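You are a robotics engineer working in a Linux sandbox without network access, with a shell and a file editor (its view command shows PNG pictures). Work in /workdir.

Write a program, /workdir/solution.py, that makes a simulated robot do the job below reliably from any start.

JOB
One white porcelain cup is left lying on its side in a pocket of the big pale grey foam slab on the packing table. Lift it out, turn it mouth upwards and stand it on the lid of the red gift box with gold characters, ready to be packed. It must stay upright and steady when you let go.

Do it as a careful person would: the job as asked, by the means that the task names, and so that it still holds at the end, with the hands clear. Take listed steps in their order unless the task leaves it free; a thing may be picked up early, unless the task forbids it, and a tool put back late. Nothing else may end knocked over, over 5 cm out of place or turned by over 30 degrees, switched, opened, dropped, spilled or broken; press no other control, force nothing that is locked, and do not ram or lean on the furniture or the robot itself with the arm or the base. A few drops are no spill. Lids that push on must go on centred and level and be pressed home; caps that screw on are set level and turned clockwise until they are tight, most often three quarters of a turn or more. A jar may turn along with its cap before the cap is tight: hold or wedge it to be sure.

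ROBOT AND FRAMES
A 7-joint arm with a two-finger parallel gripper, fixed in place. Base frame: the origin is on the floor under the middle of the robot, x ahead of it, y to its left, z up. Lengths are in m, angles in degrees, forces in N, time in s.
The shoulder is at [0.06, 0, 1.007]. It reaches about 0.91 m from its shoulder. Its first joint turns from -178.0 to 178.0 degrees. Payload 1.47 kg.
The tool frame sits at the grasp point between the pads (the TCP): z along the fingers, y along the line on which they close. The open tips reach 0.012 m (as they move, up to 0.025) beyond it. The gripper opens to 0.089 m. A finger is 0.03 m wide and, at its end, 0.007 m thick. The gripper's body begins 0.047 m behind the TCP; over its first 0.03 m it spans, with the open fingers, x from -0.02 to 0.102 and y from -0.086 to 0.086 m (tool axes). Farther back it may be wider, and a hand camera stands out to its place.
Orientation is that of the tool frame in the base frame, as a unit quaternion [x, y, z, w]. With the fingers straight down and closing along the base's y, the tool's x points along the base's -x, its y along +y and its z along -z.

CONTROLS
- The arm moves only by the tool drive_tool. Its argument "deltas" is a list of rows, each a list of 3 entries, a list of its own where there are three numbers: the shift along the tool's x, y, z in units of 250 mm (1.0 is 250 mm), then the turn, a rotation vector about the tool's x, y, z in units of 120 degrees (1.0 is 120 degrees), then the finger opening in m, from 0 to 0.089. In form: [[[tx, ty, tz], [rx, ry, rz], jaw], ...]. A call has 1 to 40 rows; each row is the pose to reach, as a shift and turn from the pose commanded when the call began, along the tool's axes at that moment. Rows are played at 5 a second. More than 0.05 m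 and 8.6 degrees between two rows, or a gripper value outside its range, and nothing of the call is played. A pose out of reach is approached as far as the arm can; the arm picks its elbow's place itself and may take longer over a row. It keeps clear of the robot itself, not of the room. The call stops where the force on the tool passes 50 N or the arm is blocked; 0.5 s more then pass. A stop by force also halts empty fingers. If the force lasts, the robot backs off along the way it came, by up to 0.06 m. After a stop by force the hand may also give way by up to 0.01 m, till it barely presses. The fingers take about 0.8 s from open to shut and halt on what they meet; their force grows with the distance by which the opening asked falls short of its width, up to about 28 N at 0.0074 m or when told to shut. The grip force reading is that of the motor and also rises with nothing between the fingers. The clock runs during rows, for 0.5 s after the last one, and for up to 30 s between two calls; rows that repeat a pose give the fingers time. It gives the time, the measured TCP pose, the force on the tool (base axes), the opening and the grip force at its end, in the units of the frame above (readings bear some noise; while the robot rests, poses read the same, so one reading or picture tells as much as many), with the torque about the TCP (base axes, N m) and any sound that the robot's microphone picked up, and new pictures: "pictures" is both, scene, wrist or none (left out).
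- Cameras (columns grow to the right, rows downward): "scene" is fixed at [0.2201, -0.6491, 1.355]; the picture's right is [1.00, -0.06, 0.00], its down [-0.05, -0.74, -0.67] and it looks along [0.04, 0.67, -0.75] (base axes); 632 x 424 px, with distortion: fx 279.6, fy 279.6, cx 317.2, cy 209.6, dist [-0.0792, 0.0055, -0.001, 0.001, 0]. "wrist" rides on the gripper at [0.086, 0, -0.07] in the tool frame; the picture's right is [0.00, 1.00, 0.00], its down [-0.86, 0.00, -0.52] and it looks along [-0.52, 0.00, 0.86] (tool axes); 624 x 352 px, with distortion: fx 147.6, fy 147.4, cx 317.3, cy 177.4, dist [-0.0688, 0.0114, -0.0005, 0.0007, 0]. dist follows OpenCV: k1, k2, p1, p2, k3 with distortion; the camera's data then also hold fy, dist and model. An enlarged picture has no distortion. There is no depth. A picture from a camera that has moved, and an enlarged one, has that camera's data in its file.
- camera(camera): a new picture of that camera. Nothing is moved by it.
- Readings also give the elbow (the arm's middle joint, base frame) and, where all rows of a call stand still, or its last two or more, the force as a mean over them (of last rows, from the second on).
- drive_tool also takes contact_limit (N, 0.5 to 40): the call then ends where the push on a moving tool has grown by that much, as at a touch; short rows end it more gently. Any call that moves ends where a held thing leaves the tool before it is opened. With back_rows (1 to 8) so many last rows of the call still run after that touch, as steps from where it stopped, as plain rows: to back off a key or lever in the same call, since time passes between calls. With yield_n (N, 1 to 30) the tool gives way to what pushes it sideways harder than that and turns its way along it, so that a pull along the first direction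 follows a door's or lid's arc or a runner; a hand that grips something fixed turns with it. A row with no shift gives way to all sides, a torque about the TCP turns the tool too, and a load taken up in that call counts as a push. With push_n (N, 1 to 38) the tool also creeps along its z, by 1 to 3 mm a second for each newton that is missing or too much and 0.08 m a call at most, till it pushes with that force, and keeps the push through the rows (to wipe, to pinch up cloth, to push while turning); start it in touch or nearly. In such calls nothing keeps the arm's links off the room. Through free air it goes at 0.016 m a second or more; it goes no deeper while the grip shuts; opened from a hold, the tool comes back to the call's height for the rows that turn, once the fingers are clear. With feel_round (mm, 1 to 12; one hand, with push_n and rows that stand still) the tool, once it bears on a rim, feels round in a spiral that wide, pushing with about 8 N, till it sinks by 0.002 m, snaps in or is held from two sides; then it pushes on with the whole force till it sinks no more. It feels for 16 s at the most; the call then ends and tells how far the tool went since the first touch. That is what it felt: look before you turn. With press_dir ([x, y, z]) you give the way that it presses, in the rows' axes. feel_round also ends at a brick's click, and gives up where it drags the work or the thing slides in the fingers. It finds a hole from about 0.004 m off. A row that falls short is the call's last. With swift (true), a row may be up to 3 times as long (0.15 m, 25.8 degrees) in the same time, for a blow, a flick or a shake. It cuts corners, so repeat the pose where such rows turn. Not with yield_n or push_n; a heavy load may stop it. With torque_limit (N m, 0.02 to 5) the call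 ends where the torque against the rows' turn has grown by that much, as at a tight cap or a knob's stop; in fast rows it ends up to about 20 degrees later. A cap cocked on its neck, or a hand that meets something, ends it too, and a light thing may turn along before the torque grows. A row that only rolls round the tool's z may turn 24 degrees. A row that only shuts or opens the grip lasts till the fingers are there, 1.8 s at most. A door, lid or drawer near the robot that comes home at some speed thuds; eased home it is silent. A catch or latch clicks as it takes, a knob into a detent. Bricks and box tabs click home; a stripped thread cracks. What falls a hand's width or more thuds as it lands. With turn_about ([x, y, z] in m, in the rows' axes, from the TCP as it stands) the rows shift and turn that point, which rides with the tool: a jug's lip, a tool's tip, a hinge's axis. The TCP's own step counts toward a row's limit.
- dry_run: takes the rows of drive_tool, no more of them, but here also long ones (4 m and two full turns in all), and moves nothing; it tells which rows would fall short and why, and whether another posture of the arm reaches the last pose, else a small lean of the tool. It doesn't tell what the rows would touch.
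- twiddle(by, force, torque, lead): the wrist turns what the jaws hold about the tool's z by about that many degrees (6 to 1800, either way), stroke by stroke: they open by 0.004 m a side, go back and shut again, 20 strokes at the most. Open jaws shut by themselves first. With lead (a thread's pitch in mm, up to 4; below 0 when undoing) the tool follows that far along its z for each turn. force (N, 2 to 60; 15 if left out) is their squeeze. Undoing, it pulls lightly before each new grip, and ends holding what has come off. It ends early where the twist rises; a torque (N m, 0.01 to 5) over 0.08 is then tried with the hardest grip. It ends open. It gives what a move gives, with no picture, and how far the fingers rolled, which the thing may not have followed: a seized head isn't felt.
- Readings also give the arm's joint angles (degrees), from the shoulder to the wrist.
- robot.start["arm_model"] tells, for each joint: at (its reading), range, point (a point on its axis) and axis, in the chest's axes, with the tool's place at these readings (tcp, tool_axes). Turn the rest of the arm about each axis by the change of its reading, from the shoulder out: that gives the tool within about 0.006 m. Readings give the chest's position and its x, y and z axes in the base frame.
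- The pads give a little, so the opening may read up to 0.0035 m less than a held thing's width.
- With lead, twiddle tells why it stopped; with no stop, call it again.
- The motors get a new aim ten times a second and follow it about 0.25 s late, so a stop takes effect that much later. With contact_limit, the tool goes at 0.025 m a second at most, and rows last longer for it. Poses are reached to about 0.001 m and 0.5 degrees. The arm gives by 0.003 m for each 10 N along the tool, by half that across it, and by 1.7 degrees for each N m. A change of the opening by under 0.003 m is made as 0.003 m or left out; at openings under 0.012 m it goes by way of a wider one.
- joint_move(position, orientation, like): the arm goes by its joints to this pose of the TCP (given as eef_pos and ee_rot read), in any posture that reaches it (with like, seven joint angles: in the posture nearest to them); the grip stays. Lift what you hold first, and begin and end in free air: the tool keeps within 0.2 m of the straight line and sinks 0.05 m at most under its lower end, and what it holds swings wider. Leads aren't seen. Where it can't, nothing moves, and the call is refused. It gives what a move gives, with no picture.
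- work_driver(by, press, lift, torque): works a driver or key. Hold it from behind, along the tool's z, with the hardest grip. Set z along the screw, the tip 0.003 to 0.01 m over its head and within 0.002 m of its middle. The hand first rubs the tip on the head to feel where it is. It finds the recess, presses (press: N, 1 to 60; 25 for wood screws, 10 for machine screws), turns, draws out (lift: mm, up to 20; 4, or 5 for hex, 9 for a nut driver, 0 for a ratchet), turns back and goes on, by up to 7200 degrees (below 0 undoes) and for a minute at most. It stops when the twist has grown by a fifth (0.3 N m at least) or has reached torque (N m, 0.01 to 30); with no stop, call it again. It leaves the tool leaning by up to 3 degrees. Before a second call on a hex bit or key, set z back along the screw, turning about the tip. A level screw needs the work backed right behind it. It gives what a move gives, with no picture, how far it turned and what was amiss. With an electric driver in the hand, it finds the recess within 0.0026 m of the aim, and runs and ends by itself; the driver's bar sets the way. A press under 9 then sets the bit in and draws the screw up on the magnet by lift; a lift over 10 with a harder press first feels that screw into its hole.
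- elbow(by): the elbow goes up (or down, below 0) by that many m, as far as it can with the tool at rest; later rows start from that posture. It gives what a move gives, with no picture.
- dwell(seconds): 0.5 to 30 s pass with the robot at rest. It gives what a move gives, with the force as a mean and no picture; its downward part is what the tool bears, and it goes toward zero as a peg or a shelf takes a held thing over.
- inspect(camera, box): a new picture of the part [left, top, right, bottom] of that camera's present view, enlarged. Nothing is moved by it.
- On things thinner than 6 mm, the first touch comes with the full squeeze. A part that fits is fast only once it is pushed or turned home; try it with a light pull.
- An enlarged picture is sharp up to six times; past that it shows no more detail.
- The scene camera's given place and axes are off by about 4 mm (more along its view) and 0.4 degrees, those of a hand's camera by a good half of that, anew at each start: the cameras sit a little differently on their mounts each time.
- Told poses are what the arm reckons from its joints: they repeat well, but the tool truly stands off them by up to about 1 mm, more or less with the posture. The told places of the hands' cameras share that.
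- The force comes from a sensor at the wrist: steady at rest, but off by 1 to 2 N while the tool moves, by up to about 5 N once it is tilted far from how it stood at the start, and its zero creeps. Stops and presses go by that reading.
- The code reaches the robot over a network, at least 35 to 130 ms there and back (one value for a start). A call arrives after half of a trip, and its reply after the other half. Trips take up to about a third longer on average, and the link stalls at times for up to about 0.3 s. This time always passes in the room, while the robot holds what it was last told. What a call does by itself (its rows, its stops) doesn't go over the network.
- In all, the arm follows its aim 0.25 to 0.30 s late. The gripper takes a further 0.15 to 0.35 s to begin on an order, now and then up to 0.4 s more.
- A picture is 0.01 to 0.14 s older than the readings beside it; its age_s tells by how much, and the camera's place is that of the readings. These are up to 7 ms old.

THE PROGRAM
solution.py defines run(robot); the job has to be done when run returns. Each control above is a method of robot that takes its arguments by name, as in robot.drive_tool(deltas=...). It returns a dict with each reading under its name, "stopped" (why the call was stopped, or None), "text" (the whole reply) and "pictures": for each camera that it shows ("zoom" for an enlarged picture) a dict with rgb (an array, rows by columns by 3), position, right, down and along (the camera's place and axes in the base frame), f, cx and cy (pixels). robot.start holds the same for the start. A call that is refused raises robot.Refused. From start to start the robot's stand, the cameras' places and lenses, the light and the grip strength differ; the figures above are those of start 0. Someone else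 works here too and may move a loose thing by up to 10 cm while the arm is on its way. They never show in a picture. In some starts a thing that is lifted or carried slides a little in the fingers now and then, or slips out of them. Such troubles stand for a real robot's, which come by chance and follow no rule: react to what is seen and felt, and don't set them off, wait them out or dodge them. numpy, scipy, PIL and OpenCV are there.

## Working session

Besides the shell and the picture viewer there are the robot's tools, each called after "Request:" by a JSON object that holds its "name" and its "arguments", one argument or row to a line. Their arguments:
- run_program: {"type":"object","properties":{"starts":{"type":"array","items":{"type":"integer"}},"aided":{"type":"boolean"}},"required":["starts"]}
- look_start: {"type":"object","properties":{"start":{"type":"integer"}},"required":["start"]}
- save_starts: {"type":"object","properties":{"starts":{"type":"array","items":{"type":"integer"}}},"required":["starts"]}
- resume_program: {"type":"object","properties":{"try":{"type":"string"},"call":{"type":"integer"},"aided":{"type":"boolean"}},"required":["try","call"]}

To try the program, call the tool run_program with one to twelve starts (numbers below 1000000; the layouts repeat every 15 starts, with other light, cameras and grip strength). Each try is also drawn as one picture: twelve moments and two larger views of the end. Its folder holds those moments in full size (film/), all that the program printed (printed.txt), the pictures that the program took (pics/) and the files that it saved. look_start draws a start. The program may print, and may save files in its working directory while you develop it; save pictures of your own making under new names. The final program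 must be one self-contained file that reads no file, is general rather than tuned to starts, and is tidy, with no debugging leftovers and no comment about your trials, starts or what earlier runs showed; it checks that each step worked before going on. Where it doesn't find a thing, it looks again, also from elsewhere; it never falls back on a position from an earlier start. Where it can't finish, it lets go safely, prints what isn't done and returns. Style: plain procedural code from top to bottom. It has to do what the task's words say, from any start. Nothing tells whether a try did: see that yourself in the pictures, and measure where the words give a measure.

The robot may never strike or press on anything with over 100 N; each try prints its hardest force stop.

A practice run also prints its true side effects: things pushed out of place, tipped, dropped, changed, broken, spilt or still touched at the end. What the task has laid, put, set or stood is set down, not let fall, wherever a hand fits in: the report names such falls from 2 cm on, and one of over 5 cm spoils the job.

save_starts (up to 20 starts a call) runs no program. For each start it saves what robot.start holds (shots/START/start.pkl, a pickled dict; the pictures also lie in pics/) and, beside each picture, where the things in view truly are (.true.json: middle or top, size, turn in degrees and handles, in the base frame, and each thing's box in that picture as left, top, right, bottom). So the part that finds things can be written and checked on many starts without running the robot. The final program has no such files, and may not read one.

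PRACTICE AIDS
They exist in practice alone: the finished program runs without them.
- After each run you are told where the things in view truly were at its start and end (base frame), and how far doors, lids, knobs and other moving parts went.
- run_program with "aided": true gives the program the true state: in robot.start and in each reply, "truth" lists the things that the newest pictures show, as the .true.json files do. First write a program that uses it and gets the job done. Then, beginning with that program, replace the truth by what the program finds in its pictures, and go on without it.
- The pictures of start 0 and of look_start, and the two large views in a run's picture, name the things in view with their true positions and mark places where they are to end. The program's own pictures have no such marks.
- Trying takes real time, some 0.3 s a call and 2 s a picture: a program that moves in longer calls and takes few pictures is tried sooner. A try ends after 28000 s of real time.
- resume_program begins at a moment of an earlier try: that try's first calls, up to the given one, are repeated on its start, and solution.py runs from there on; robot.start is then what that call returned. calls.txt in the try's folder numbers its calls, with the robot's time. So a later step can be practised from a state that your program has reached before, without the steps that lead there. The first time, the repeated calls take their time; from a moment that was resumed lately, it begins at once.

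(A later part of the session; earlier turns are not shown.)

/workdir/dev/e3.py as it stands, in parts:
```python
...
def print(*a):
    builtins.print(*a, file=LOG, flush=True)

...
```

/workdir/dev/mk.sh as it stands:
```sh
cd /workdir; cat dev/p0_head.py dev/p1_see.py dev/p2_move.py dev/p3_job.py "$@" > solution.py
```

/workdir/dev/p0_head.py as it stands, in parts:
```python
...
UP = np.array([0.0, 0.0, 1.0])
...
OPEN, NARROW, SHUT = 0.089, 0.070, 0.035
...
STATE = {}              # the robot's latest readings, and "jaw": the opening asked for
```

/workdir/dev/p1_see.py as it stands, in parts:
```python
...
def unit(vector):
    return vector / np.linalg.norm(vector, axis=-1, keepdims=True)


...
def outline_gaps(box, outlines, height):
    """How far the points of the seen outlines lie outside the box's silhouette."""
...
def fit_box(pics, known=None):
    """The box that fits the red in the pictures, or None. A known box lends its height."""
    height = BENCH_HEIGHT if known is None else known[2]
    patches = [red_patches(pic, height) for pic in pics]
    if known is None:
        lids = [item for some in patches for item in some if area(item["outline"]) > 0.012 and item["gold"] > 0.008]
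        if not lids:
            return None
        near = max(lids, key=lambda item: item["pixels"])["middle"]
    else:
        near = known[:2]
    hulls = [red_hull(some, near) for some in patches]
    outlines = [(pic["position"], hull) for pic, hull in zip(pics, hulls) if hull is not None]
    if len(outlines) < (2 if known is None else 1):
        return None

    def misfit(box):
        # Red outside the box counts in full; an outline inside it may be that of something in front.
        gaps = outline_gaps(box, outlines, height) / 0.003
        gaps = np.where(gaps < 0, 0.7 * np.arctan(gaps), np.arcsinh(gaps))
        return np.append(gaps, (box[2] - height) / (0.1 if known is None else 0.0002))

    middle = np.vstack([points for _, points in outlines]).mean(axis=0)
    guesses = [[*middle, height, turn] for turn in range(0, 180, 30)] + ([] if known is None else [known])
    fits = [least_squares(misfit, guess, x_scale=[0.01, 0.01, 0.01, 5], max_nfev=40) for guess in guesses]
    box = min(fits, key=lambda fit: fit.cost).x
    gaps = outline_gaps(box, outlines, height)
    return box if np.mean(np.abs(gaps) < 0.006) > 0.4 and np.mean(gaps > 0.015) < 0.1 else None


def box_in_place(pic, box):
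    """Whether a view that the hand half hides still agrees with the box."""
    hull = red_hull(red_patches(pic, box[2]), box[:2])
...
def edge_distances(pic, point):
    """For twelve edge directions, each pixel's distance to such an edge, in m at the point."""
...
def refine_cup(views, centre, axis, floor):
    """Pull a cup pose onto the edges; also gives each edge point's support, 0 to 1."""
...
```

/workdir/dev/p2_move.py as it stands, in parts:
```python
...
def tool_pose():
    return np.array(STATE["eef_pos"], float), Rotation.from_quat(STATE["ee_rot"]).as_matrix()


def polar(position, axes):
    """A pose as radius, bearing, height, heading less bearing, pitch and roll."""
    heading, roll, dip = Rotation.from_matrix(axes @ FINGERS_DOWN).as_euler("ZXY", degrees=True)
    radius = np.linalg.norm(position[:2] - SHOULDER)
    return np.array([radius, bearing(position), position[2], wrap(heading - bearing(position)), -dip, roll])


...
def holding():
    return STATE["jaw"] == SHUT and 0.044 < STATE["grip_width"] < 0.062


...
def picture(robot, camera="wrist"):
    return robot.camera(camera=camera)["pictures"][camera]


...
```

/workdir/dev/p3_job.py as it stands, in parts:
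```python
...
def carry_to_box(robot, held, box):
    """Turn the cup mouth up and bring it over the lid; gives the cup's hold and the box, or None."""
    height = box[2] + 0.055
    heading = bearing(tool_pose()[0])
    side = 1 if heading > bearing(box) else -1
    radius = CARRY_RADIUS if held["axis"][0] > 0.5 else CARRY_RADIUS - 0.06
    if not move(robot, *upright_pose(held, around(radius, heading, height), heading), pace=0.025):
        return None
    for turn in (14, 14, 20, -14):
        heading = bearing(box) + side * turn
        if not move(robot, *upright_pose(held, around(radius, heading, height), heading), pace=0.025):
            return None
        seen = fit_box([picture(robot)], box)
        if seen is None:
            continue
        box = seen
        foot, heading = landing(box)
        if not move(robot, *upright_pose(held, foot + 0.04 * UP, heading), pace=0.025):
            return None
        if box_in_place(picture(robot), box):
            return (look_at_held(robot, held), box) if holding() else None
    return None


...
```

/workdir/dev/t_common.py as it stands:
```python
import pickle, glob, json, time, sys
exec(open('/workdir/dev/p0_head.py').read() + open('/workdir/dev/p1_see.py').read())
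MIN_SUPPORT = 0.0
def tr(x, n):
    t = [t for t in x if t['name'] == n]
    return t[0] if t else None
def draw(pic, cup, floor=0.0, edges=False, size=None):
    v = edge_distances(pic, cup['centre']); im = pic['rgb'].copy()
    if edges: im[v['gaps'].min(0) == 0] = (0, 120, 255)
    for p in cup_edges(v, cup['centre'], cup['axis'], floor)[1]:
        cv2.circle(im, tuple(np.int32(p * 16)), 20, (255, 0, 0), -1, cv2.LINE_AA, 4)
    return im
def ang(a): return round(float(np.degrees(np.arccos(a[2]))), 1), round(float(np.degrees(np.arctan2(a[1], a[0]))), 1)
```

View /workdir/dev/v.png

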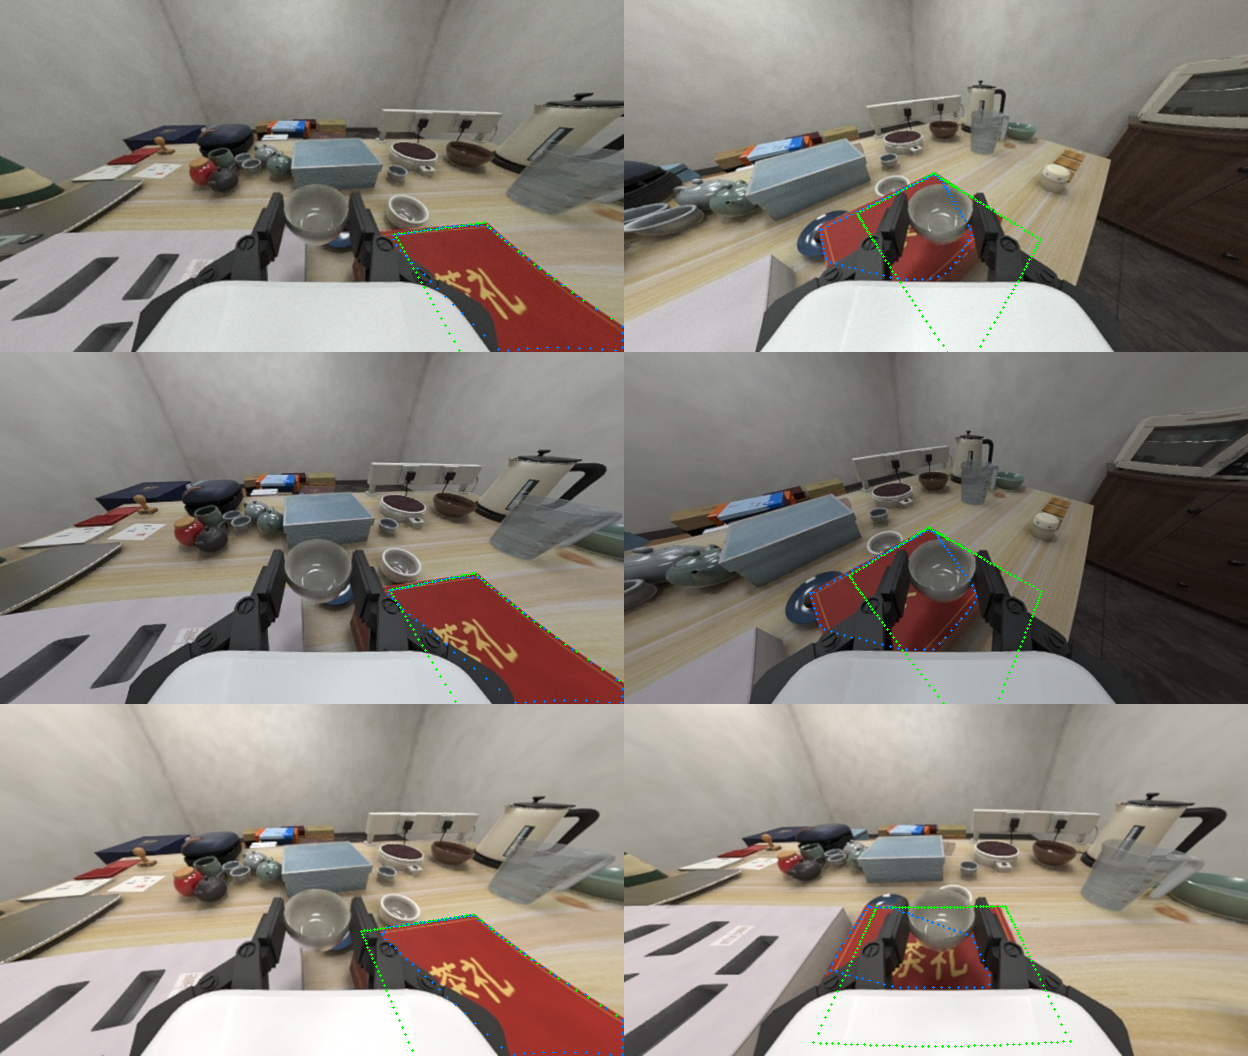

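```bash
cd /workdir; python3 - <<'EOF'
s=open('dev/p1_see.py').read()
old=s[s.index('    def misfit(box):'):s.index('    gaps = outline_gaps(box, outlines, height)\n    return box if')]
new='''    def misfit(box):
        # Red outside the box counts in full; an outline inside it may be that of something in front.
        gaps = outline_gaps(box, outlines, height) / 0.003
        gaps = np.where(gaps < 0, 0.7 * np.arctan(gaps), np.arcsinh(gaps))
        return np.append(gaps, (box[2] - height) / (0.1 if known is None else 0.002))

    def surprise(box):
        if known is None:
            return 0.0
        return 4.0 * (np.linalg.norm(box[:2] - known[:2]) > 0.02) + 10.0 * np.sin(np.radians(box[3] - known[3])) ** 2

    middle = np.vstack([points for _, points in outlines]).mean(axis=0)
    guesses = [[*middle, height, turn] for turn in range(0, 180, 30)] + ([] if known is None else [known])
    fits = [least_squares(misfit, guess, x_scale=[0.01, 0.01, 0.01, 5], max_nfev=40) for guess in guesses]
    box = min(fits, key=lambda fit: fit.cost + surprise(fit.x)).x
'''
s=s.replace(old,new)
s=s.replace('A known box lends its height.','A known box lends its height and settles doubts.')
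open('dev/p1_see.py','w').write(s)
s=open('dev/p3_job.py').read()
s=s.replace('seen = fit_box([picture(robot)], box)','seen = fit_box([picture(robot), picture(robot, "scene")], box)')
open('dev/p3_job.py','w').write(s)
EOF
cat > dev/t10.py <<'EOF'
import sys; sys.path.insert(0,'dev')
from t_common import *
L=np.array([(0.41,-0.622,.85),(0.375,-0.587,.85),(0.34,-0.622,.85)])
for fn in sorted(sum([glob.glob(g+'/data.pkl') for g in sys.argv[1:]],[])):
    d=[x for x in pickle.load(open(fn,'rb')) if x[0]=='fit_box']
    if len(d)<2 or d[0][3] is None: continue
    lid=L[np.argmin(np.linalg.norm(L-d[0][3][:3],axis=1))]
    show = lambda b: 'none' if b is None else '%s %.0f' % (np.round((b[:3] - lid) * 1000).astype(int), (b[3] + 45) % 180 - 90)
    x=d[1]
    if len(x[1])<2: continue
    pics=x[1][0]; 
    both=pics if len(pics)>1 else pics+[d[0][1][0][-1]]
    k=x[1][1]
    print(fn[5:-9],show(k),'| wrist',show(fit_box(pics[:1],k)),'| both',show(fit_box(both,k)),'| moved',show(fit_box(both,k+[.06,-.05,0,25])),show(fit_box(both,k+[-.07,-.05,0,0])), show(fit_box(pics[:1],k+[.05,.05,0,0])))
EOF
python3 dev/t10.py 'runs/009_*'
```

```text
009_start23 [ -4  -5 -11] 1 | wrist [ -3  -6 -12] 1 | both [ -3  -5 -12] 1 | moved [ -3  -5 -12] 1 [ -3  -5 -12] 1 [ -3  -6 -12] 1
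009_start27 [-4  1 -7] -1 | wrist [-7 -2 -8] 1 | both [-6  1 -5] 0 | moved [-6  1 -5] 0 [-6  1 -5] 0 [-7 -2 -8] 1
009_start32 [ -4  -9 -10] 0 | wrist [ -6 -14 -10] 0 | both [-5 -8 -8] 1 | moved [-5 -8 -8] 1 [-5 -8 -8] 1 [ -6 -14 -10] 0
009_start33 [1 3 0] 0 | wrist [-1  4 -2] 1 | both [ 2  3 -1] -0 | moved [ 2  3 -1] -0 [ 2  3 -1] -0 [-1  4 -2] 1
009_start34 [ 0  0 -4] -1 | wrist [-2 -1 -4] 3 | both [-1  2 -3] 2 | moved [-1  2 -3] 2 [-1  2 -3] 2 [-2 -1 -4] 3
009_start35 [-5 -5 -1] -0 | wrist [-6  7 -1] 2 | both [-5 -3 -5] -1 | moved [-5 -3 -5] -1 [-5 -3 -5] -1 [-6  7 -1] 2
009_start36 [ 1 -1 -5] -1 | wrist [ -2 -10  -6] 1 | both [ 2 -2 -1] 1 | moved [ 2 -2 -1] 1 [ 2 -2 -1] 1 [ -2 -10  -6] 1
009_start37 [ -4   3 -14] -0 | wrist [ -1 -12 -14] 0 | both [ 2  4 -5] 1 | moved [ 2  4 -5] 1 [ 2  4 -5] 1 [ -1 -12 -14] 0
009_start38 [-2 -2 -7] 1 | wrist [-2 -5 -7] -0 | both [-1 -3 -6] -0 | moved [-1 -3 -6] -0 [-1 -3 -6] -0 [-2 -5 -7] -0
009_start39 [ 1  1 -1] -0 | wrist [-2  1 -1] 0 | both [-1  2 -1] -0 | moved [-1  2 -1] -0 [-1  2 -1] -0 [-2  1 -1] 0
009_start40 [-2 -3 -3] 1 | wrist [-4  3 -3] 2 | both [-4 -1 -5] 0 | moved [-4 -1 -5] 0 [-4 -1 -5] 0 [-4  3 -3] 2
009_start41 [8 2 0] 1 | wrist [-2 -3  0] -0 | both [2 6 5] -0 | moved [2 6 5] -0 [2 6 5] -0 [-2 -3  0] -0
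```

```bash
cd /workdir; cat > dev/x_drop.py <<'EOF'

_drive = drive; _F = {"n": 0, "done": False}
def drive(robot, poses, **options):
    if "pick" not in _F:
        rng = np.random.default_rng(int(robot.start["pictures"]["scene"]["rgb"].sum()))
        _F["pick"] = rng.choice([1, 2, 2, 2, 3, 3, 4]); _F["f"] = rng.uniform(0.25, 0.95)
    if holding() and not _F["done"] and len(poses) > 3:
        _F["n"] += 1
        if _F["n"] == _F["pick"]:
            _F["done"] = True
            k = max(1, int(len(poses) * _F["f"]))
            _drive(robot, poses[:k])
            STATE["jaw"] = 0.062; _drive(robot, [tool_pose()] * 3)
            STATE["jaw"] = SHUT; _drive(robot, [tool_pose()] * 2)
            print("DROP at move", _F["pick"], "%.2f" % _F["f"], np.round(polar(*tool_pose()), 2), STATE["grip_width"], file=_LOG)
            return False
    return _drive(robot, poses, **options)
EOF
sh dev/mk.sh dev/p9_log.py dev/x_drop.py
```

```text
(no output)
```

Request:
{"name": "run_program", "arguments": {
  "starts": [0,1,2,3,4,5,6,7,8,9],
  "aided": true
}}

```text
start 0: the program ran to its end; ended at 78 s after 45 calls; force stops 0; side effects: white cup was dropped, not set down; porcelain cup was let fall 10 cm into its place; picture: runs/010_start0/film.png
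truly, at the start (base frame, m): porcelain cup middle [0.721, -0.259, 0.803], turned 115.0 degrees; small gift box lid middle [0.41, -0.622, 0.837], turned -135.0 degrees; foam insert middle [0.655, -0.309, 0.778], turned -45.0 degrees
truly, at the end (base frame, m): porcelain cup middle [0.64, -0.373, 0.823], turned -18.0 degrees; small gift box lid middle [0.41, -0.622, 0.837], turned -135.0 degrees; foam insert middle [0.656, -0.309, 0.778], turned -45.0 degrees; pressed tea button middle [0.605, -0.64, 0.761], turned -135.0 degrees; clay teapot lid middle [0.915, -0.544, 0.807], turned -135.0 degrees; tea dish middle [0.594, -0.65, 0.759], turned -135.0 degrees; clay teapot middle [0.92, -0.552, 0.777], turned 119.0 degrees; tea scale tare button middle [1.01, -0.211, 0.769], slid to -0.0 (shut 0.0, open 0.002); pressed tea button middle [0.583, -0.661, 0.761], turned -135.0 degrees; cork stopper middle [0.985, -0.513, 0.816], turned -135.0 degrees; tea caddy middle [0.985, -0.513, 0.782], turned -135.0 degrees; small gift box middle [0.41, -0.622, 0.798], turned -135.0 degrees
truly, parts that move: tea scale tare button slides from 0 (shut) to 2 (open) mm: -0 at the start, -0 to -0 on the way, -0 at the end
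Not done: the cup lies mouth down, and one grip cannot turn it up.

start 1: the program ran to its end; ended at 87 s after 54 calls; force stops 0; side effects: porcelain cup was let fall 4 cm into its place; picture: runs/010_start1/film.png
truly, at the start (base frame, m): porcelain cup middle [0.685, -0.224, 0.803], turned 115.0 degrees; small gift box lid middle [0.375, -0.587, 0.837], turned -135.0 degrees; foam insert middle [0.62, -0.273, 0.778], turned -45.0 degrees
truly, at the end (base frame, m): porcelain cup middle [0.41, -0.57, 0.867], turned -31.0 degrees; small gift box lid middle [0.375, -0.587, 0.837], turned -135.0 degrees; small gift box middle [0.375, -0.587, 0.798], turned -135.0 degrees; pressed tea button middle [0.569, -0.604, 0.761], turned -135.0 degrees; pressed tea button middle [0.548, -0.626, 0.761], turned -135.0 degrees; tea dish middle [0.559, -0.615, 0.759], turned -135.0 degrees; tasting bowl middle [0.46, -0.728, 0.773], turned -135.0 degrees; foam insert middle [0.62, -0.273, 0.778], turned -45.0 degrees; worn gift box lid middle [0.701, -0.775, 0.82], turned -133.0 degrees; worn gift box middle [0.701, -0.775, 0.789], turned -133.0 degrees; teapot lid middle [0.819, -0.664, 0.812], turned -63.0 degrees
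truly, parts that move: tea scale tare button slides from 0 (shut) to 2 (open) mm: -0 at the start, -0 to -0 on the way, -0 at the end; dial turns from 0 (shut) to 355 (open) degrees: 0 at the start, 0 to 0 on the way, 0 at the end
Not done: the cup lies mouth down, and one grip cannot turn it up.

start 2: the program ran to its end; ended at 137 s after 73 calls; force stops 0; side effects: none; picture: runs/010_start2/film.png
truly, at the start (base frame, m): porcelain cup middle [0.65, -0.259, 0.803], turned 115.0 degrees; small gift box lid middle [0.34, -0.622, 0.837], turned -135.0 degrees
truly, at the end (base frame, m): porcelain cup middle [0.354, -0.63, 0.867], turned -30.0 degrees; small gift box lid middle [0.34, -0.622, 0.837], turned -135.0 degrees; tasting bowl middle [0.424, -0.764, 0.773], turned -135.0 degrees; pressed tea button middle [0.513, -0.661, 0.761], turned -135.0 degrees; tea dish middle [0.523, -0.65, 0.759], turned -135.0 degrees; pressed tea button middle [0.534, -0.64, 0.761], turned -135.0 degrees; tea cup middle [0.495, -0.919, 0.767], turned -135.0 degrees; worn gift box lid middle [0.666, -0.81, 0.82], turned -133.0 degrees; foam insert middle [0.584, -0.309, 0.778], turned -45.0 degrees
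truly, parts that move: tea scale tare button slides from 0 (shut) to 2 (open) mm: -0 at the start, -0 to -0 on the way, -0 at the end; turntable key slides from 0 (shut) to 2 (open) mm: -0 at the start, -0 to -0 on the way, -0 at the end
Done: the cup stands mouth up on the lid.

start 3: the program ran to its end; ended at 83 s after 51 calls; force stops 0; side effects: white cup was dropped, not set down; porcelain cup was let fall 9 cm into its place; picture: runs/010_start3/film.png
truly, at the start (base frame, m): porcelain cup middle [0.721, -0.259, 0.803], turned 115.0 degrees; small gift box lid middle [0.41, -0.622, 0.837], turned -135.0 degrees
truly, at the end (base frame, m): porcelain cup middle [0.563, -0.466, 0.823], turned -28.0 degrees; small gift box lid middle [0.41, -0.622, 0.837], turned -135.0 degrees; foam insert middle [0.655, -0.309, 0.778], turned -45.0 degrees; pressed tea button middle [0.605, -0.64, 0.761], turned -135.0 degrees; tea dish middle [0.594, -0.65, 0.759], turned -135.0 degrees; pressed tea button middle [0.583, -0.661, 0.761], turned -135.0 degrees; small gift box middle [0.41, -0.622, 0.798], turned -135.0 degrees; clay teapot lid middle [0.915, -0.544, 0.807], turned -135.0 degrees; clay teapot middle [0.92, -0.552, 0.777], turned 119.0 degrees; tasting bowl middle [0.495, -0.764, 0.773], turned -135.0 degrees; teapot lid middle [0.854, -0.699, 0.812], turned -63.0 degrees; cork stopper middle [0.985, -0.513, 0.816], turned -135.0 degrees
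truly, parts that move: tea scale tare button slides from 0 (shut) to 2 (open) mm: -0 at the start, -0 to -0 on the way, -0 at the end
Not done: the cup lies mouth down, and one grip cannot turn it up.

start 4: the program ran to its end; ended at 70 s after 45 calls; force stops 0; side effects: porcelain cup was let fall 2 cm into its place; picture: runs/010_start4/film.png
truly, at the start (base frame, m): porcelain cup middle [0.685, -0.224, 0.803], turned 115.0 degrees; small gift box lid middle [0.375, -0.587, 0.837], turned -135.0 degrees; foam insert middle [0.62, -0.273, 0.778], turned -45.0 degrees
truly, at the end (base frame, m): porcelain cup middle [0.683, -0.222, 0.818], turned 59.0 degrees; small gift box lid middle [0.375, -0.587, 0.837], turned -135.0 degrees; foam insert middle [0.62, -0.273, 0.778], turned -45.0 degrees; tea scale middle [1.075, -0.198, 0.759], turned -135.0 degrees; clay teapot lid middle [0.88, -0.508, 0.807], turned -135.0 degrees
truly, parts that move: tea scale tare button slides from 0 (shut) to 2 (open) mm: -0 at the start, -0 to -0 on the way, -0 at the end
Not done: the cup lies mouth down, and one grip cannot turn it up.

start 5: the program ran to its end; ended at 267 s after 104 calls; force stops 0; side effects: white cup was dropped, not set down; porcelain cup was let fall 15 cm into its place; picture: runs/010_start5/film.png
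truly, at the start (base frame, m): porcelain cup middle [0.65, -0.259, 0.803], turned 115.0 degrees; small gift box lid middle [0.34, -0.622, 0.837], turned -135.0 degrees; small gift box middle [0.34, -0.622, 0.798], turned -135.0 degrees
truly, at the end (base frame, m): porcelain cup middle [0.511, -0.585, 0.776], turned 171.0 degrees; small gift box lid middle [0.34, -0.622, 0.837], turned -135.0 degrees; pressed tea button middle [0.534, -0.64, 0.761], turned -135.0 degrees; tea dish middle [0.524, -0.651, 0.759], turned -135.0 degrees; pressed tea button middle [0.513, -0.661, 0.761], turned -135.0 degrees; foam insert middle [0.584, -0.309, 0.778], turned -45.0 degrees; small gift box middle [0.34, -0.622, 0.798], turned -135.0 degrees; tasting bowl middle [0.424, -0.764, 0.773], turned -135.0 degrees; clay teapot lid middle [0.844, -0.544, 0.807], turned -135.0 degrees; worn gift box lid middle [0.666, -0.81, 0.82], turned -133.0 degrees; clay teapot middle [0.849, -0.552, 0.777], turned 119.0 degrees; worn gift box middle [0.666, -0.81, 0.789], turned -133.0 degrees; cork stopper middle [0.914, -0.513, 0.816], turned -135.0 degrees; tea caddy middle [0.914, -0.513, 0.782], turned -135.0 degrees
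truly, parts that move: tea scale tare button slides from 0 (shut) to 2 (open) mm: -0 at the start, -0 to -0 on the way, -0 at the end; dial turns from 0 (shut) to 355 (open) degrees: 0 at the start, 0 to 0 on the way, 0 at the end
Not done: the cup lies mouth down, and one grip cannot turn it up.

start 6: the program ran to its end; ended at 74 s after 45 calls; force stops 0; side effects: white cup was dropped, not set down; porcelain cup was let fall 8 cm into its place; picture: runs/010_start6/film.png
truly, at the start (base frame, m): porcelain cup middle [0.721, -0.259, 0.803], turned 115.0 degrees; small gift box lid middle [0.41, -0.622, 0.837], turned -135.0 degrees
truly, at the end (base frame, m): porcelain cup middle [0.717, -0.252, 0.819], turned -20.0 degrees; small gift box lid middle [0.41, -0.622, 0.837], turned -135.0 degrees; foam insert middle [0.655, -0.309, 0.778], turned -45.0 degrees; tea scale tare button middle [1.01, -0.211, 0.769], slid to -0.0 (shut 0.0, open 0.002); tea scale middle [1.11, -0.233, 0.759], turned -135.0 degrees; clay teapot lid middle [0.915, -0.544, 0.807], turned -135.0 degrees
truly, parts that move: tea scale tare button slides from 0 (shut) to 2 (open) mm: -0 at the start, -0 to -0 on the way, -0 at the end
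Not done: the cup lies mouth down, and one grip cannot turn it up.

start 7: the program ran to its end; ended at 79 s after 47 calls; force stops 0; side effects: white cup was dropped, not set down; porcelain cup was let fall 9 cm into its place; picture: runs/010_start7/film.png
truly, at the start (base frame, m): porcelain cup middle [0.685, -0.224, 0.803], turned 115.0 degrees; small gift box lid middle [0.375, -0.587, 0.837], turned -135.0 degrees; small gift box middle [0.375, -0.587, 0.798], turned -135.0 degrees
truly, at the end (base frame, m): porcelain cup middle [0.631, -0.377, 0.823], turned -18.0 degrees; small gift box lid middle [0.375, -0.587, 0.837], turned -135.0 degrees; foam insert middle [0.619, -0.274, 0.778], turned -45.0 degrees; clay teapot lid middle [0.88, -0.508, 0.807], turned -135.0 degrees; pressed tea button middle [0.569, -0.604, 0.761], turned -135.0 degrees; clay teapot middle [0.884, -0.517, 0.777], turned 119.0 degrees; tea dish middle [0.559, -0.615, 0.759], turned -135.0 degrees; cork stopper middle [0.95, -0.478, 0.816], turned -135.0 degrees; pressed tea button middle [0.548, -0.626, 0.761], turned -135.0 degrees; tea caddy middle [0.95, -0.478, 0.782], turned -135.0 degrees; tea scale tare button middle [0.975, -0.176, 0.769], slid to -0.0 (shut 0.0, open 0.002); small gift box middle [0.375, -0.587, 0.798], turned -135.0 degrees; teapot lid middle [0.819, -0.664, 0.812], turned -63.0 degrees; tea cup middle [0.897, -0.605, 0.767], turned -135.0 degrees; teapot middle [0.826, -0.67, 0.779], turned 138.0 degrees
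truly, parts that move: tea scale tare button slides from 0 (shut) to 2 (open) mm: -0 at the start, -0 to -0 on the way, -0 at the end
Not done: the cup lies mouth down, and one grip cannot turn it up.

start 8: the program ran to its end; ended at 132 s after 73 calls; force stops 0; side effects: none; picture: runs/010_start8/film.png
truly, at the start (base frame, m): porcelain cup middle [0.65, -0.259, 0.803], turned 115.0 degrees; small gift box lid middle [0.34, -0.622, 0.837], turned -135.0 degrees; foam insert middle [0.585, -0.309, 0.778], turned -45.0 degrees
truly, at the end (base frame, m): porcelain cup middle [0.338, -0.624, 0.867], turned -30.0 degrees; small gift box lid middle [0.34, -0.622, 0.837], turned -135.0 degrees; tasting bowl middle [0.424, -0.764, 0.773], turned -135.0 degrees; pressed tea button middle [0.513, -0.661, 0.761], turned -135.0 degrees; tea dish middle [0.523, -0.65, 0.759], turned -135.0 degrees; pressed tea button middle [0.534, -0.64, 0.761], turned -135.0 degrees; tea cup middle [0.495, -0.919, 0.767], turned -135.0 degrees; worn gift box lid middle [0.666, -0.81, 0.82], turned -133.0 degrees; dial middle [0.0, -0.849, 0.798], turned to 0.0 degrees (shut 0.0, open 355.0)
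truly, parts that move: tea scale tare button slides from 0 (shut) to 2 (open) mm: -0 at the start, -0 to -0 on the way, -0 at the end; dial turns from 0 (shut) to 355 (open) degrees: 0 at the start, 0 to 0 on the way, 0 at the end; turntable key slides from 0 (shut) to 2 (open) mm: -0 at the start, -0 to -0 on the way, -0 at the end
Done: the cup stands mouth up on the lid.

start 9: the program ran to its end; ended at 139 s after 74 calls; force stops 0; side effects: none; picture: runs/010_start9/film.png
truly, at the start (base frame, m): porcelain cup middle [0.65, -0.259, 0.803], turned 115.0 degrees; small gift box lid middle [0.34, -0.622, 0.837], turned -135.0 degrees; foam insert middle [0.585, -0.309, 0.778], turned -45.0 degrees
truly, at the end (base frame, m): porcelain cup middle [0.337, -0.629, 0.867], turned 117.0 degrees; small gift box lid middle [0.34, -0.622, 0.837], turned -135.0 degrees; small gift box middle [0.34, -0.622, 0.798], turned -135.0 degrees; tasting bowl middle [0.424, -0.764, 0.773], turned -135.0 degrees; pressed tea button middle [0.513, -0.661, 0.761], turned -135.0 degrees; tea dish middle [0.523, -0.65, 0.759], turned -135.0 degrees; pressed tea button middle [0.534, -0.64, 0.761], turned -135.0 degrees; tea cup middle [0.495, -0.919, 0.767], turned -135.0 degrees; worn gift box lid middle [0.666, -0.81, 0.82], turned -133.0 degrees; dial middle [0.0, -0.849, 0.798], turned to 0.0 degrees (shut 0.0, open 355.0); foam insert middle [0.584, -0.309, 0.778], turned -45.0 degrees
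truly, parts that move: tea scale tare button slides from 0 (shut) to 2 (open) mm: -0 at the start, -0 to -0 on the way, -0 at the end; dial turns from 0 (shut) to 355 (open) degrees: 0 at the start, 0 to 0 on the way, 0 at the end; turntable key slides from 0 (shut) to 2 (open) mm: -0 at the start, -0 to -0 on the way, -0 at the end
Done: the cup stands mouth up on the lid.
```

```bash
cd /workdir; for s in 0 1 3 4 5 6 7 2 8 9; do echo == $s; grep -A30 DROP runs/010_start$s/log.txt | grep -E "DROP|fit_cup|cream" | sed -E 's/\| w.*cpu/cpu/' | head -9| cut -c1-200; done
```

```text
== 0
DROP at move 3 0.52 [  0.67 -33.47   0.94  -0.11  85.42   0.31] 0.0348
 69.9 cream_spots ([ 0.642 -0.375  0.84 ],[ 0.741 -0.445  0.85 ]) cpu 0.0  ([0.64, -0.373, 0.823], 0)
 77.5 fit_cup {centre:[ 0.635 -0.376  0.84 ] axis:[ 0.633  0.11  -0.766] support:0.806} cpu 12.2  ([0.64, -0.373, 0.823], 0)
== 1
DROP at move 4 0.64 [  0.65 -58.48   0.92  12.3   85.23   0.43] 0.0348
 75.1 cream_spots () cpu 0.0  ([0.41, -0.57, 0.867], 0)
 80.2 cream_spots ([ 0.038 -0.807  0.788],[ 0.409 -0.569  0.876],[ 0.458 -0.727  0.789]) cpu 0.1  ([0.41, -0.57, 0.867], 0)
 86.5 fit_cup {centre:[ 0.405 -0.565  0.879] axis:[ 0.534 -0.432 -0.727] support:0.728} cpu 11.7  ([0.41, -0.57, 0.867], 0)
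== 3
DROP at move 3 0.74 [  0.67 -42.78   0.94   0.14  83.15   0.37] 0.0349
 71.7 cream_spots ([ 0.679 -0.497  0.855]) cpu 0.0  ([0.563, -0.466, 0.823], 0)
 76.6 cream_spots ([ 0.308 -0.732  0.841],[ 0.561 -0.464  0.847],[ 0.867 -0.186  0.816],[ 0.532 -0.537  0.775],[ 0.491 -0.761  0.797]) cpu 0.1  ([0.563, -0.466, 0.823], 0)
 83.1 fit_cup {centre:[ 0.563 -0.464  0.843] axis:[-0.103  0.105 -0.989] support:0.872} cpu 11.0  ([0.563, -0.466, 0.823], 0)
== 4
DROP at move 2 0.26 [  0.67 -18.5    0.87  54.53  12.67   0.35] 0.0347
 62.3 cream_spots ([ 0.69  -0.218  0.826]) cpu 0.0  ([0.683, -0.222, 0.818], 19)
 70.0 fit_cup {centre:[ 0.684 -0.218  0.831] axis:[ 0.396 -0.179 -0.901] support:0.727} cpu 12.2  ([0.683, -0.222, 0.818], 19)
== 5
DROP at move 4 0.30 [  0.66 -54.05   0.93   3.57  84.65   0.7 ] 0.0343
 72.9 cream_spots ([ 0.515 -0.565  0.809],[ 0.874 -0.234  0.779]) cpu 0.0  ([0.511, -0.585, 0.776], 156)
 81.3 fit_cup None cpu 10.4  ([0.511, -0.585, 0.776], 156)
 81.3 fit_cup None cpu 4.1  ([0.511, -0.585, 0.776], 156)
 81.3 fit_cup None cpu 12.4  ([0.511, -0.585, 0.776], 156)
115.1 cream_spots ([ 0.456 -0.532  0.783],[ 0.424 -0.756  0.799],[ 0.454 -0.685  0.728]) cpu 0.0  ([0.511, -0.585, 0.776], 156)
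121.4 fit_cup None cpu 9.7  ([0.511, -0.585, 0.776], 156)
121.4 fit_cup None cpu 9.2  ([0.511, -0.585, 0.776], 156)
121.4 fit_cup None cpu 10.4  ([0.511, -0.585, 0.776], 156)
== 6
DROP at move 2 0.83 [  0.67 -20.38   0.92   4.85  79.41   0.19] 0.0352
 66.2 cream_spots ([ 0.722 -0.255  0.829]) cpu 0.1  ([0.717, -0.252, 0.819], 31)
 73.6 fit_cup {centre:[ 0.724 -0.251  0.826] axis:[-0.191 -0.185 -0.964] support:0.733} cpu 11.5  ([0.717, -0.252, 0.819], 31)
== 7
DROP at move 3 0.50 [  0.67 -33.24   0.94   0.36  86.01   0.34] 0.0353
 71.3 cream_spots ([ 0.632 -0.377  0.838]) cpu 0.0  ([0.631, -0.377, 0.823], 0)
 78.8 fit_cup {centre:[ 0.626 -0.378  0.84 ] axis:[ 0.639  0.082 -0.765] support:0.808} cpu 12.3  ([0.631, -0.377, 0.823], 0)
== 2
DROP at move 1 0.63 [ 6.500e-01 -2.272e+01  8.500e-01  6.775e+01 -1.500e-01 -6.000e-02] 0.0353
 59.9 cream_spots ([ 0.647 -0.256  0.814],[ 0.866 -0.236  0.791]) cpu 0.0  ([0.65, -0.259, 0.803], 83)
 67.7 fit_cup {centre:[ 0.646 -0.259  0.804] axis:[0.701 0.706 0.1  ] support:0.836} cpu 11.0  ([0.65, -0.259, 0.803], 83)
 82.9 fit_cup {centre:[ 0.649 -0.259  0.806] axis:[0.693 0.712 0.113] support:0.931} cpu 0.7  ([0.65, -0.259, 0.803], 83)
 96.2 fit_cup {centre:[ 0.647 -0.26   0.839] axis:[0.709 0.699 0.095] support:0.855} cpu 0.7  ([0.648, -0.258, 0.838], 83)
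116.8 fit_cup {centre:[ 0.352 -0.631  0.906] axis:[-0.046  0.026  0.999] support:0.833} cpu 0.9  ([0.354, -0.632, 0.909], 3)
137.2 fit_cup {centre:[ 0.351 -0.628  0.866] axis:[ 0.013 -0.012  1.   ] support:0.895} cpu 1.7  ([0.354, -0.63, 0.867], 0)
== 8
DROP at move 1 0.87 [ 6.500e-01 -2.273e+01  8.600e-01  6.765e+01 -1.100e-01  4.000e-02] 0.0353
 61.7 cream_spots ([ 0.653 -0.257  0.808],[ 0.869 -0.236  0.784]) cpu 0.0  ([0.648, -0.263, 0.817], 35)
 69.5 fit_cup {centre:[ 0.645 -0.264  0.814] axis:[0.414 0.412 0.812] support:0.841} cpu 10.7  ([0.648, -0.263, 0.817], 35)
 84.4 fit_cup {centre:[ 0.647 -0.266  0.813] axis:[0.365 0.363 0.857] support:0.906} cpu 0.8  ([0.648, -0.263, 0.817], 35)
 96.7 fit_cup {centre:[ 0.646 -0.267  0.833] axis:[0.285 0.335 0.898] support:0.860} cpu 0.9  ([0.648, -0.263, 0.837], 35)
112.5 fit_cup {centre:[ 0.335 -0.623  0.902] axis:[-0.011 -0.027  1.   ] support:0.894} cpu 0.7  ([0.338, -0.625, 0.907], 7)
131.9 fit_cup {centre:[ 0.336 -0.624  0.866] axis:[-0.017  0.009  1.   ] support:0.964} cpu 1.3  ([0.338, -0.624, 0.867], 0)
== 9
DROP at move 2 0.57 [  0.66 -22.57   0.9   25.95  52.51  -0.14] 0.0348
 64.3 cream_spots ([ 0.657 -0.264  0.827],[ 0.882 -0.24   0.773],[ 0.458 -0.66   0.768]) cpu 0.0  ([0.66, -0.258, 0.817], 42)
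 71.7 fit_cup {centre:[ 0.661 -0.259  0.817] axis:[-0.483 -0.479  0.734] support:0.865} cpu 12.0  ([0.66, -0.258, 0.817], 42)
 89.5 fit_cup {centre:[ 0.658 -0.258  0.816] axis:[-0.549 -0.527  0.649] support:0.922} cpu 0.8  ([0.66, -0.258, 0.817], 42)
100.9 fit_cup {centre:[ 0.658 -0.26   0.837] axis:[-0.7   -0.236  0.674] support:0.915} cpu 0.8  ([0.66, -0.258, 0.837], 42)
120.2 fit_cup {centre:[ 0.34  -0.62   0.908] axis:[-0.248 -0.174  0.953] support:0.605} cpu 0.7  ([0.338, -0.622, 0.913], 12)
138.6 fit_cup {centre:[ 0.339 -0.631  0.87 ] axis:[-0.041 -0.024  0.999] support:0.955} cpu 1.3  ([0.337, -0.629, 0.867], 0)
```

```bash
cd /workdir; cat > dev/t6.py <<'EOF'
import sys; sys.path.insert(0,'dev')
from t_common import *
T={0:[0.64,-0.373,0.823],1:[0.41,-0.57,0.867],3:[0.563,-0.466,0.823],4:[0.683,-0.222,0.818],6:[0.717,-0.252,0.819],7:[0.631,-0.377,0.823]}
rows=[]
for s,t in T.items():
    d=pickle.load(open(f'runs/010_start{s}/data.pkl','rb'))
    f=[x for x in d if x[0]=='fit_cup' and len(x[1][0])==3 and x[3] is not None][-1]
    pics,centre=f[1]; floor=f[2]['floor']
    views=[edge_distances(p,centre) for p in pics]
    rng=np.random.default_rng(0); res=[]
    for k in range(250):
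        a=unit(UP+rng.normal(0,.35 if s in(4,6) else .06,3)*[1,1,0])
        c,a,su=refine_cup(views,np.array(t)+rng.normal(0,.003,3),a,floor)
        res.append(((su-.35).sum(),su.mean(),c,a))
    res.sort(key=lambda x:-x[0]); r=res[0]
    c2,a2,s2=refine_cup(views,f[3]['centre'],f[3]['axis'],floor)
    print(s,'spot',centre.round(3),'best',round(r[0],1),round(r[1],2),r[2].round(4),ang(r[3]),'| wrong',round((s2-.35).sum(),1),round(s2.mean(),2))
    if s in (1,3,4,6): rows.append(np.hstack([draw(p,dict(centre=r[2],axis=r[3]),floor,True)[20:330,150:470] for p in pics]+[draw(pics[0],f[3],floor)[20:330,150:470]]))
cv2.imwrite('dev/v.png',np.vstack(rows)[...,::-1])
EOF
python3 dev/t6.py
```

```text
0 spot [ 0.642 -0.375  0.84 ] best 101.6 0.83 [ 0.6402 -0.3755  0.8266] (2.0, 162.6) | wrong 82.2 0.8
1 spot [ 0.409 -0.569  0.876] best 102.8 0.83 [ 0.4091 -0.5694  0.8655] (3.4, 136.9) | wrong 67.9 0.72
3 spot [ 0.561 -0.464  0.847] best 98.9 0.84 [ 0.563  -0.4633  0.8259] (3.0, 155.9) | wrong 92.7 0.88
4 spot [ 0.69  -0.218  0.826] best 102.3 0.8 [ 0.685  -0.2205  0.8175] (20.0, 33.8) | wrong 70.1 0.73
6 spot [ 0.722 -0.255  0.829] best 99.8 0.8 [ 0.7198 -0.25    0.816 ] (26.2, -66.0) | wrong 69.0 0.74
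7 spot [ 0.632 -0.377  0.838] best 105.0 0.84 [ 0.6313 -0.3775  0.8264] (2.1, 139.9) | wrong 83.5 0.81
```

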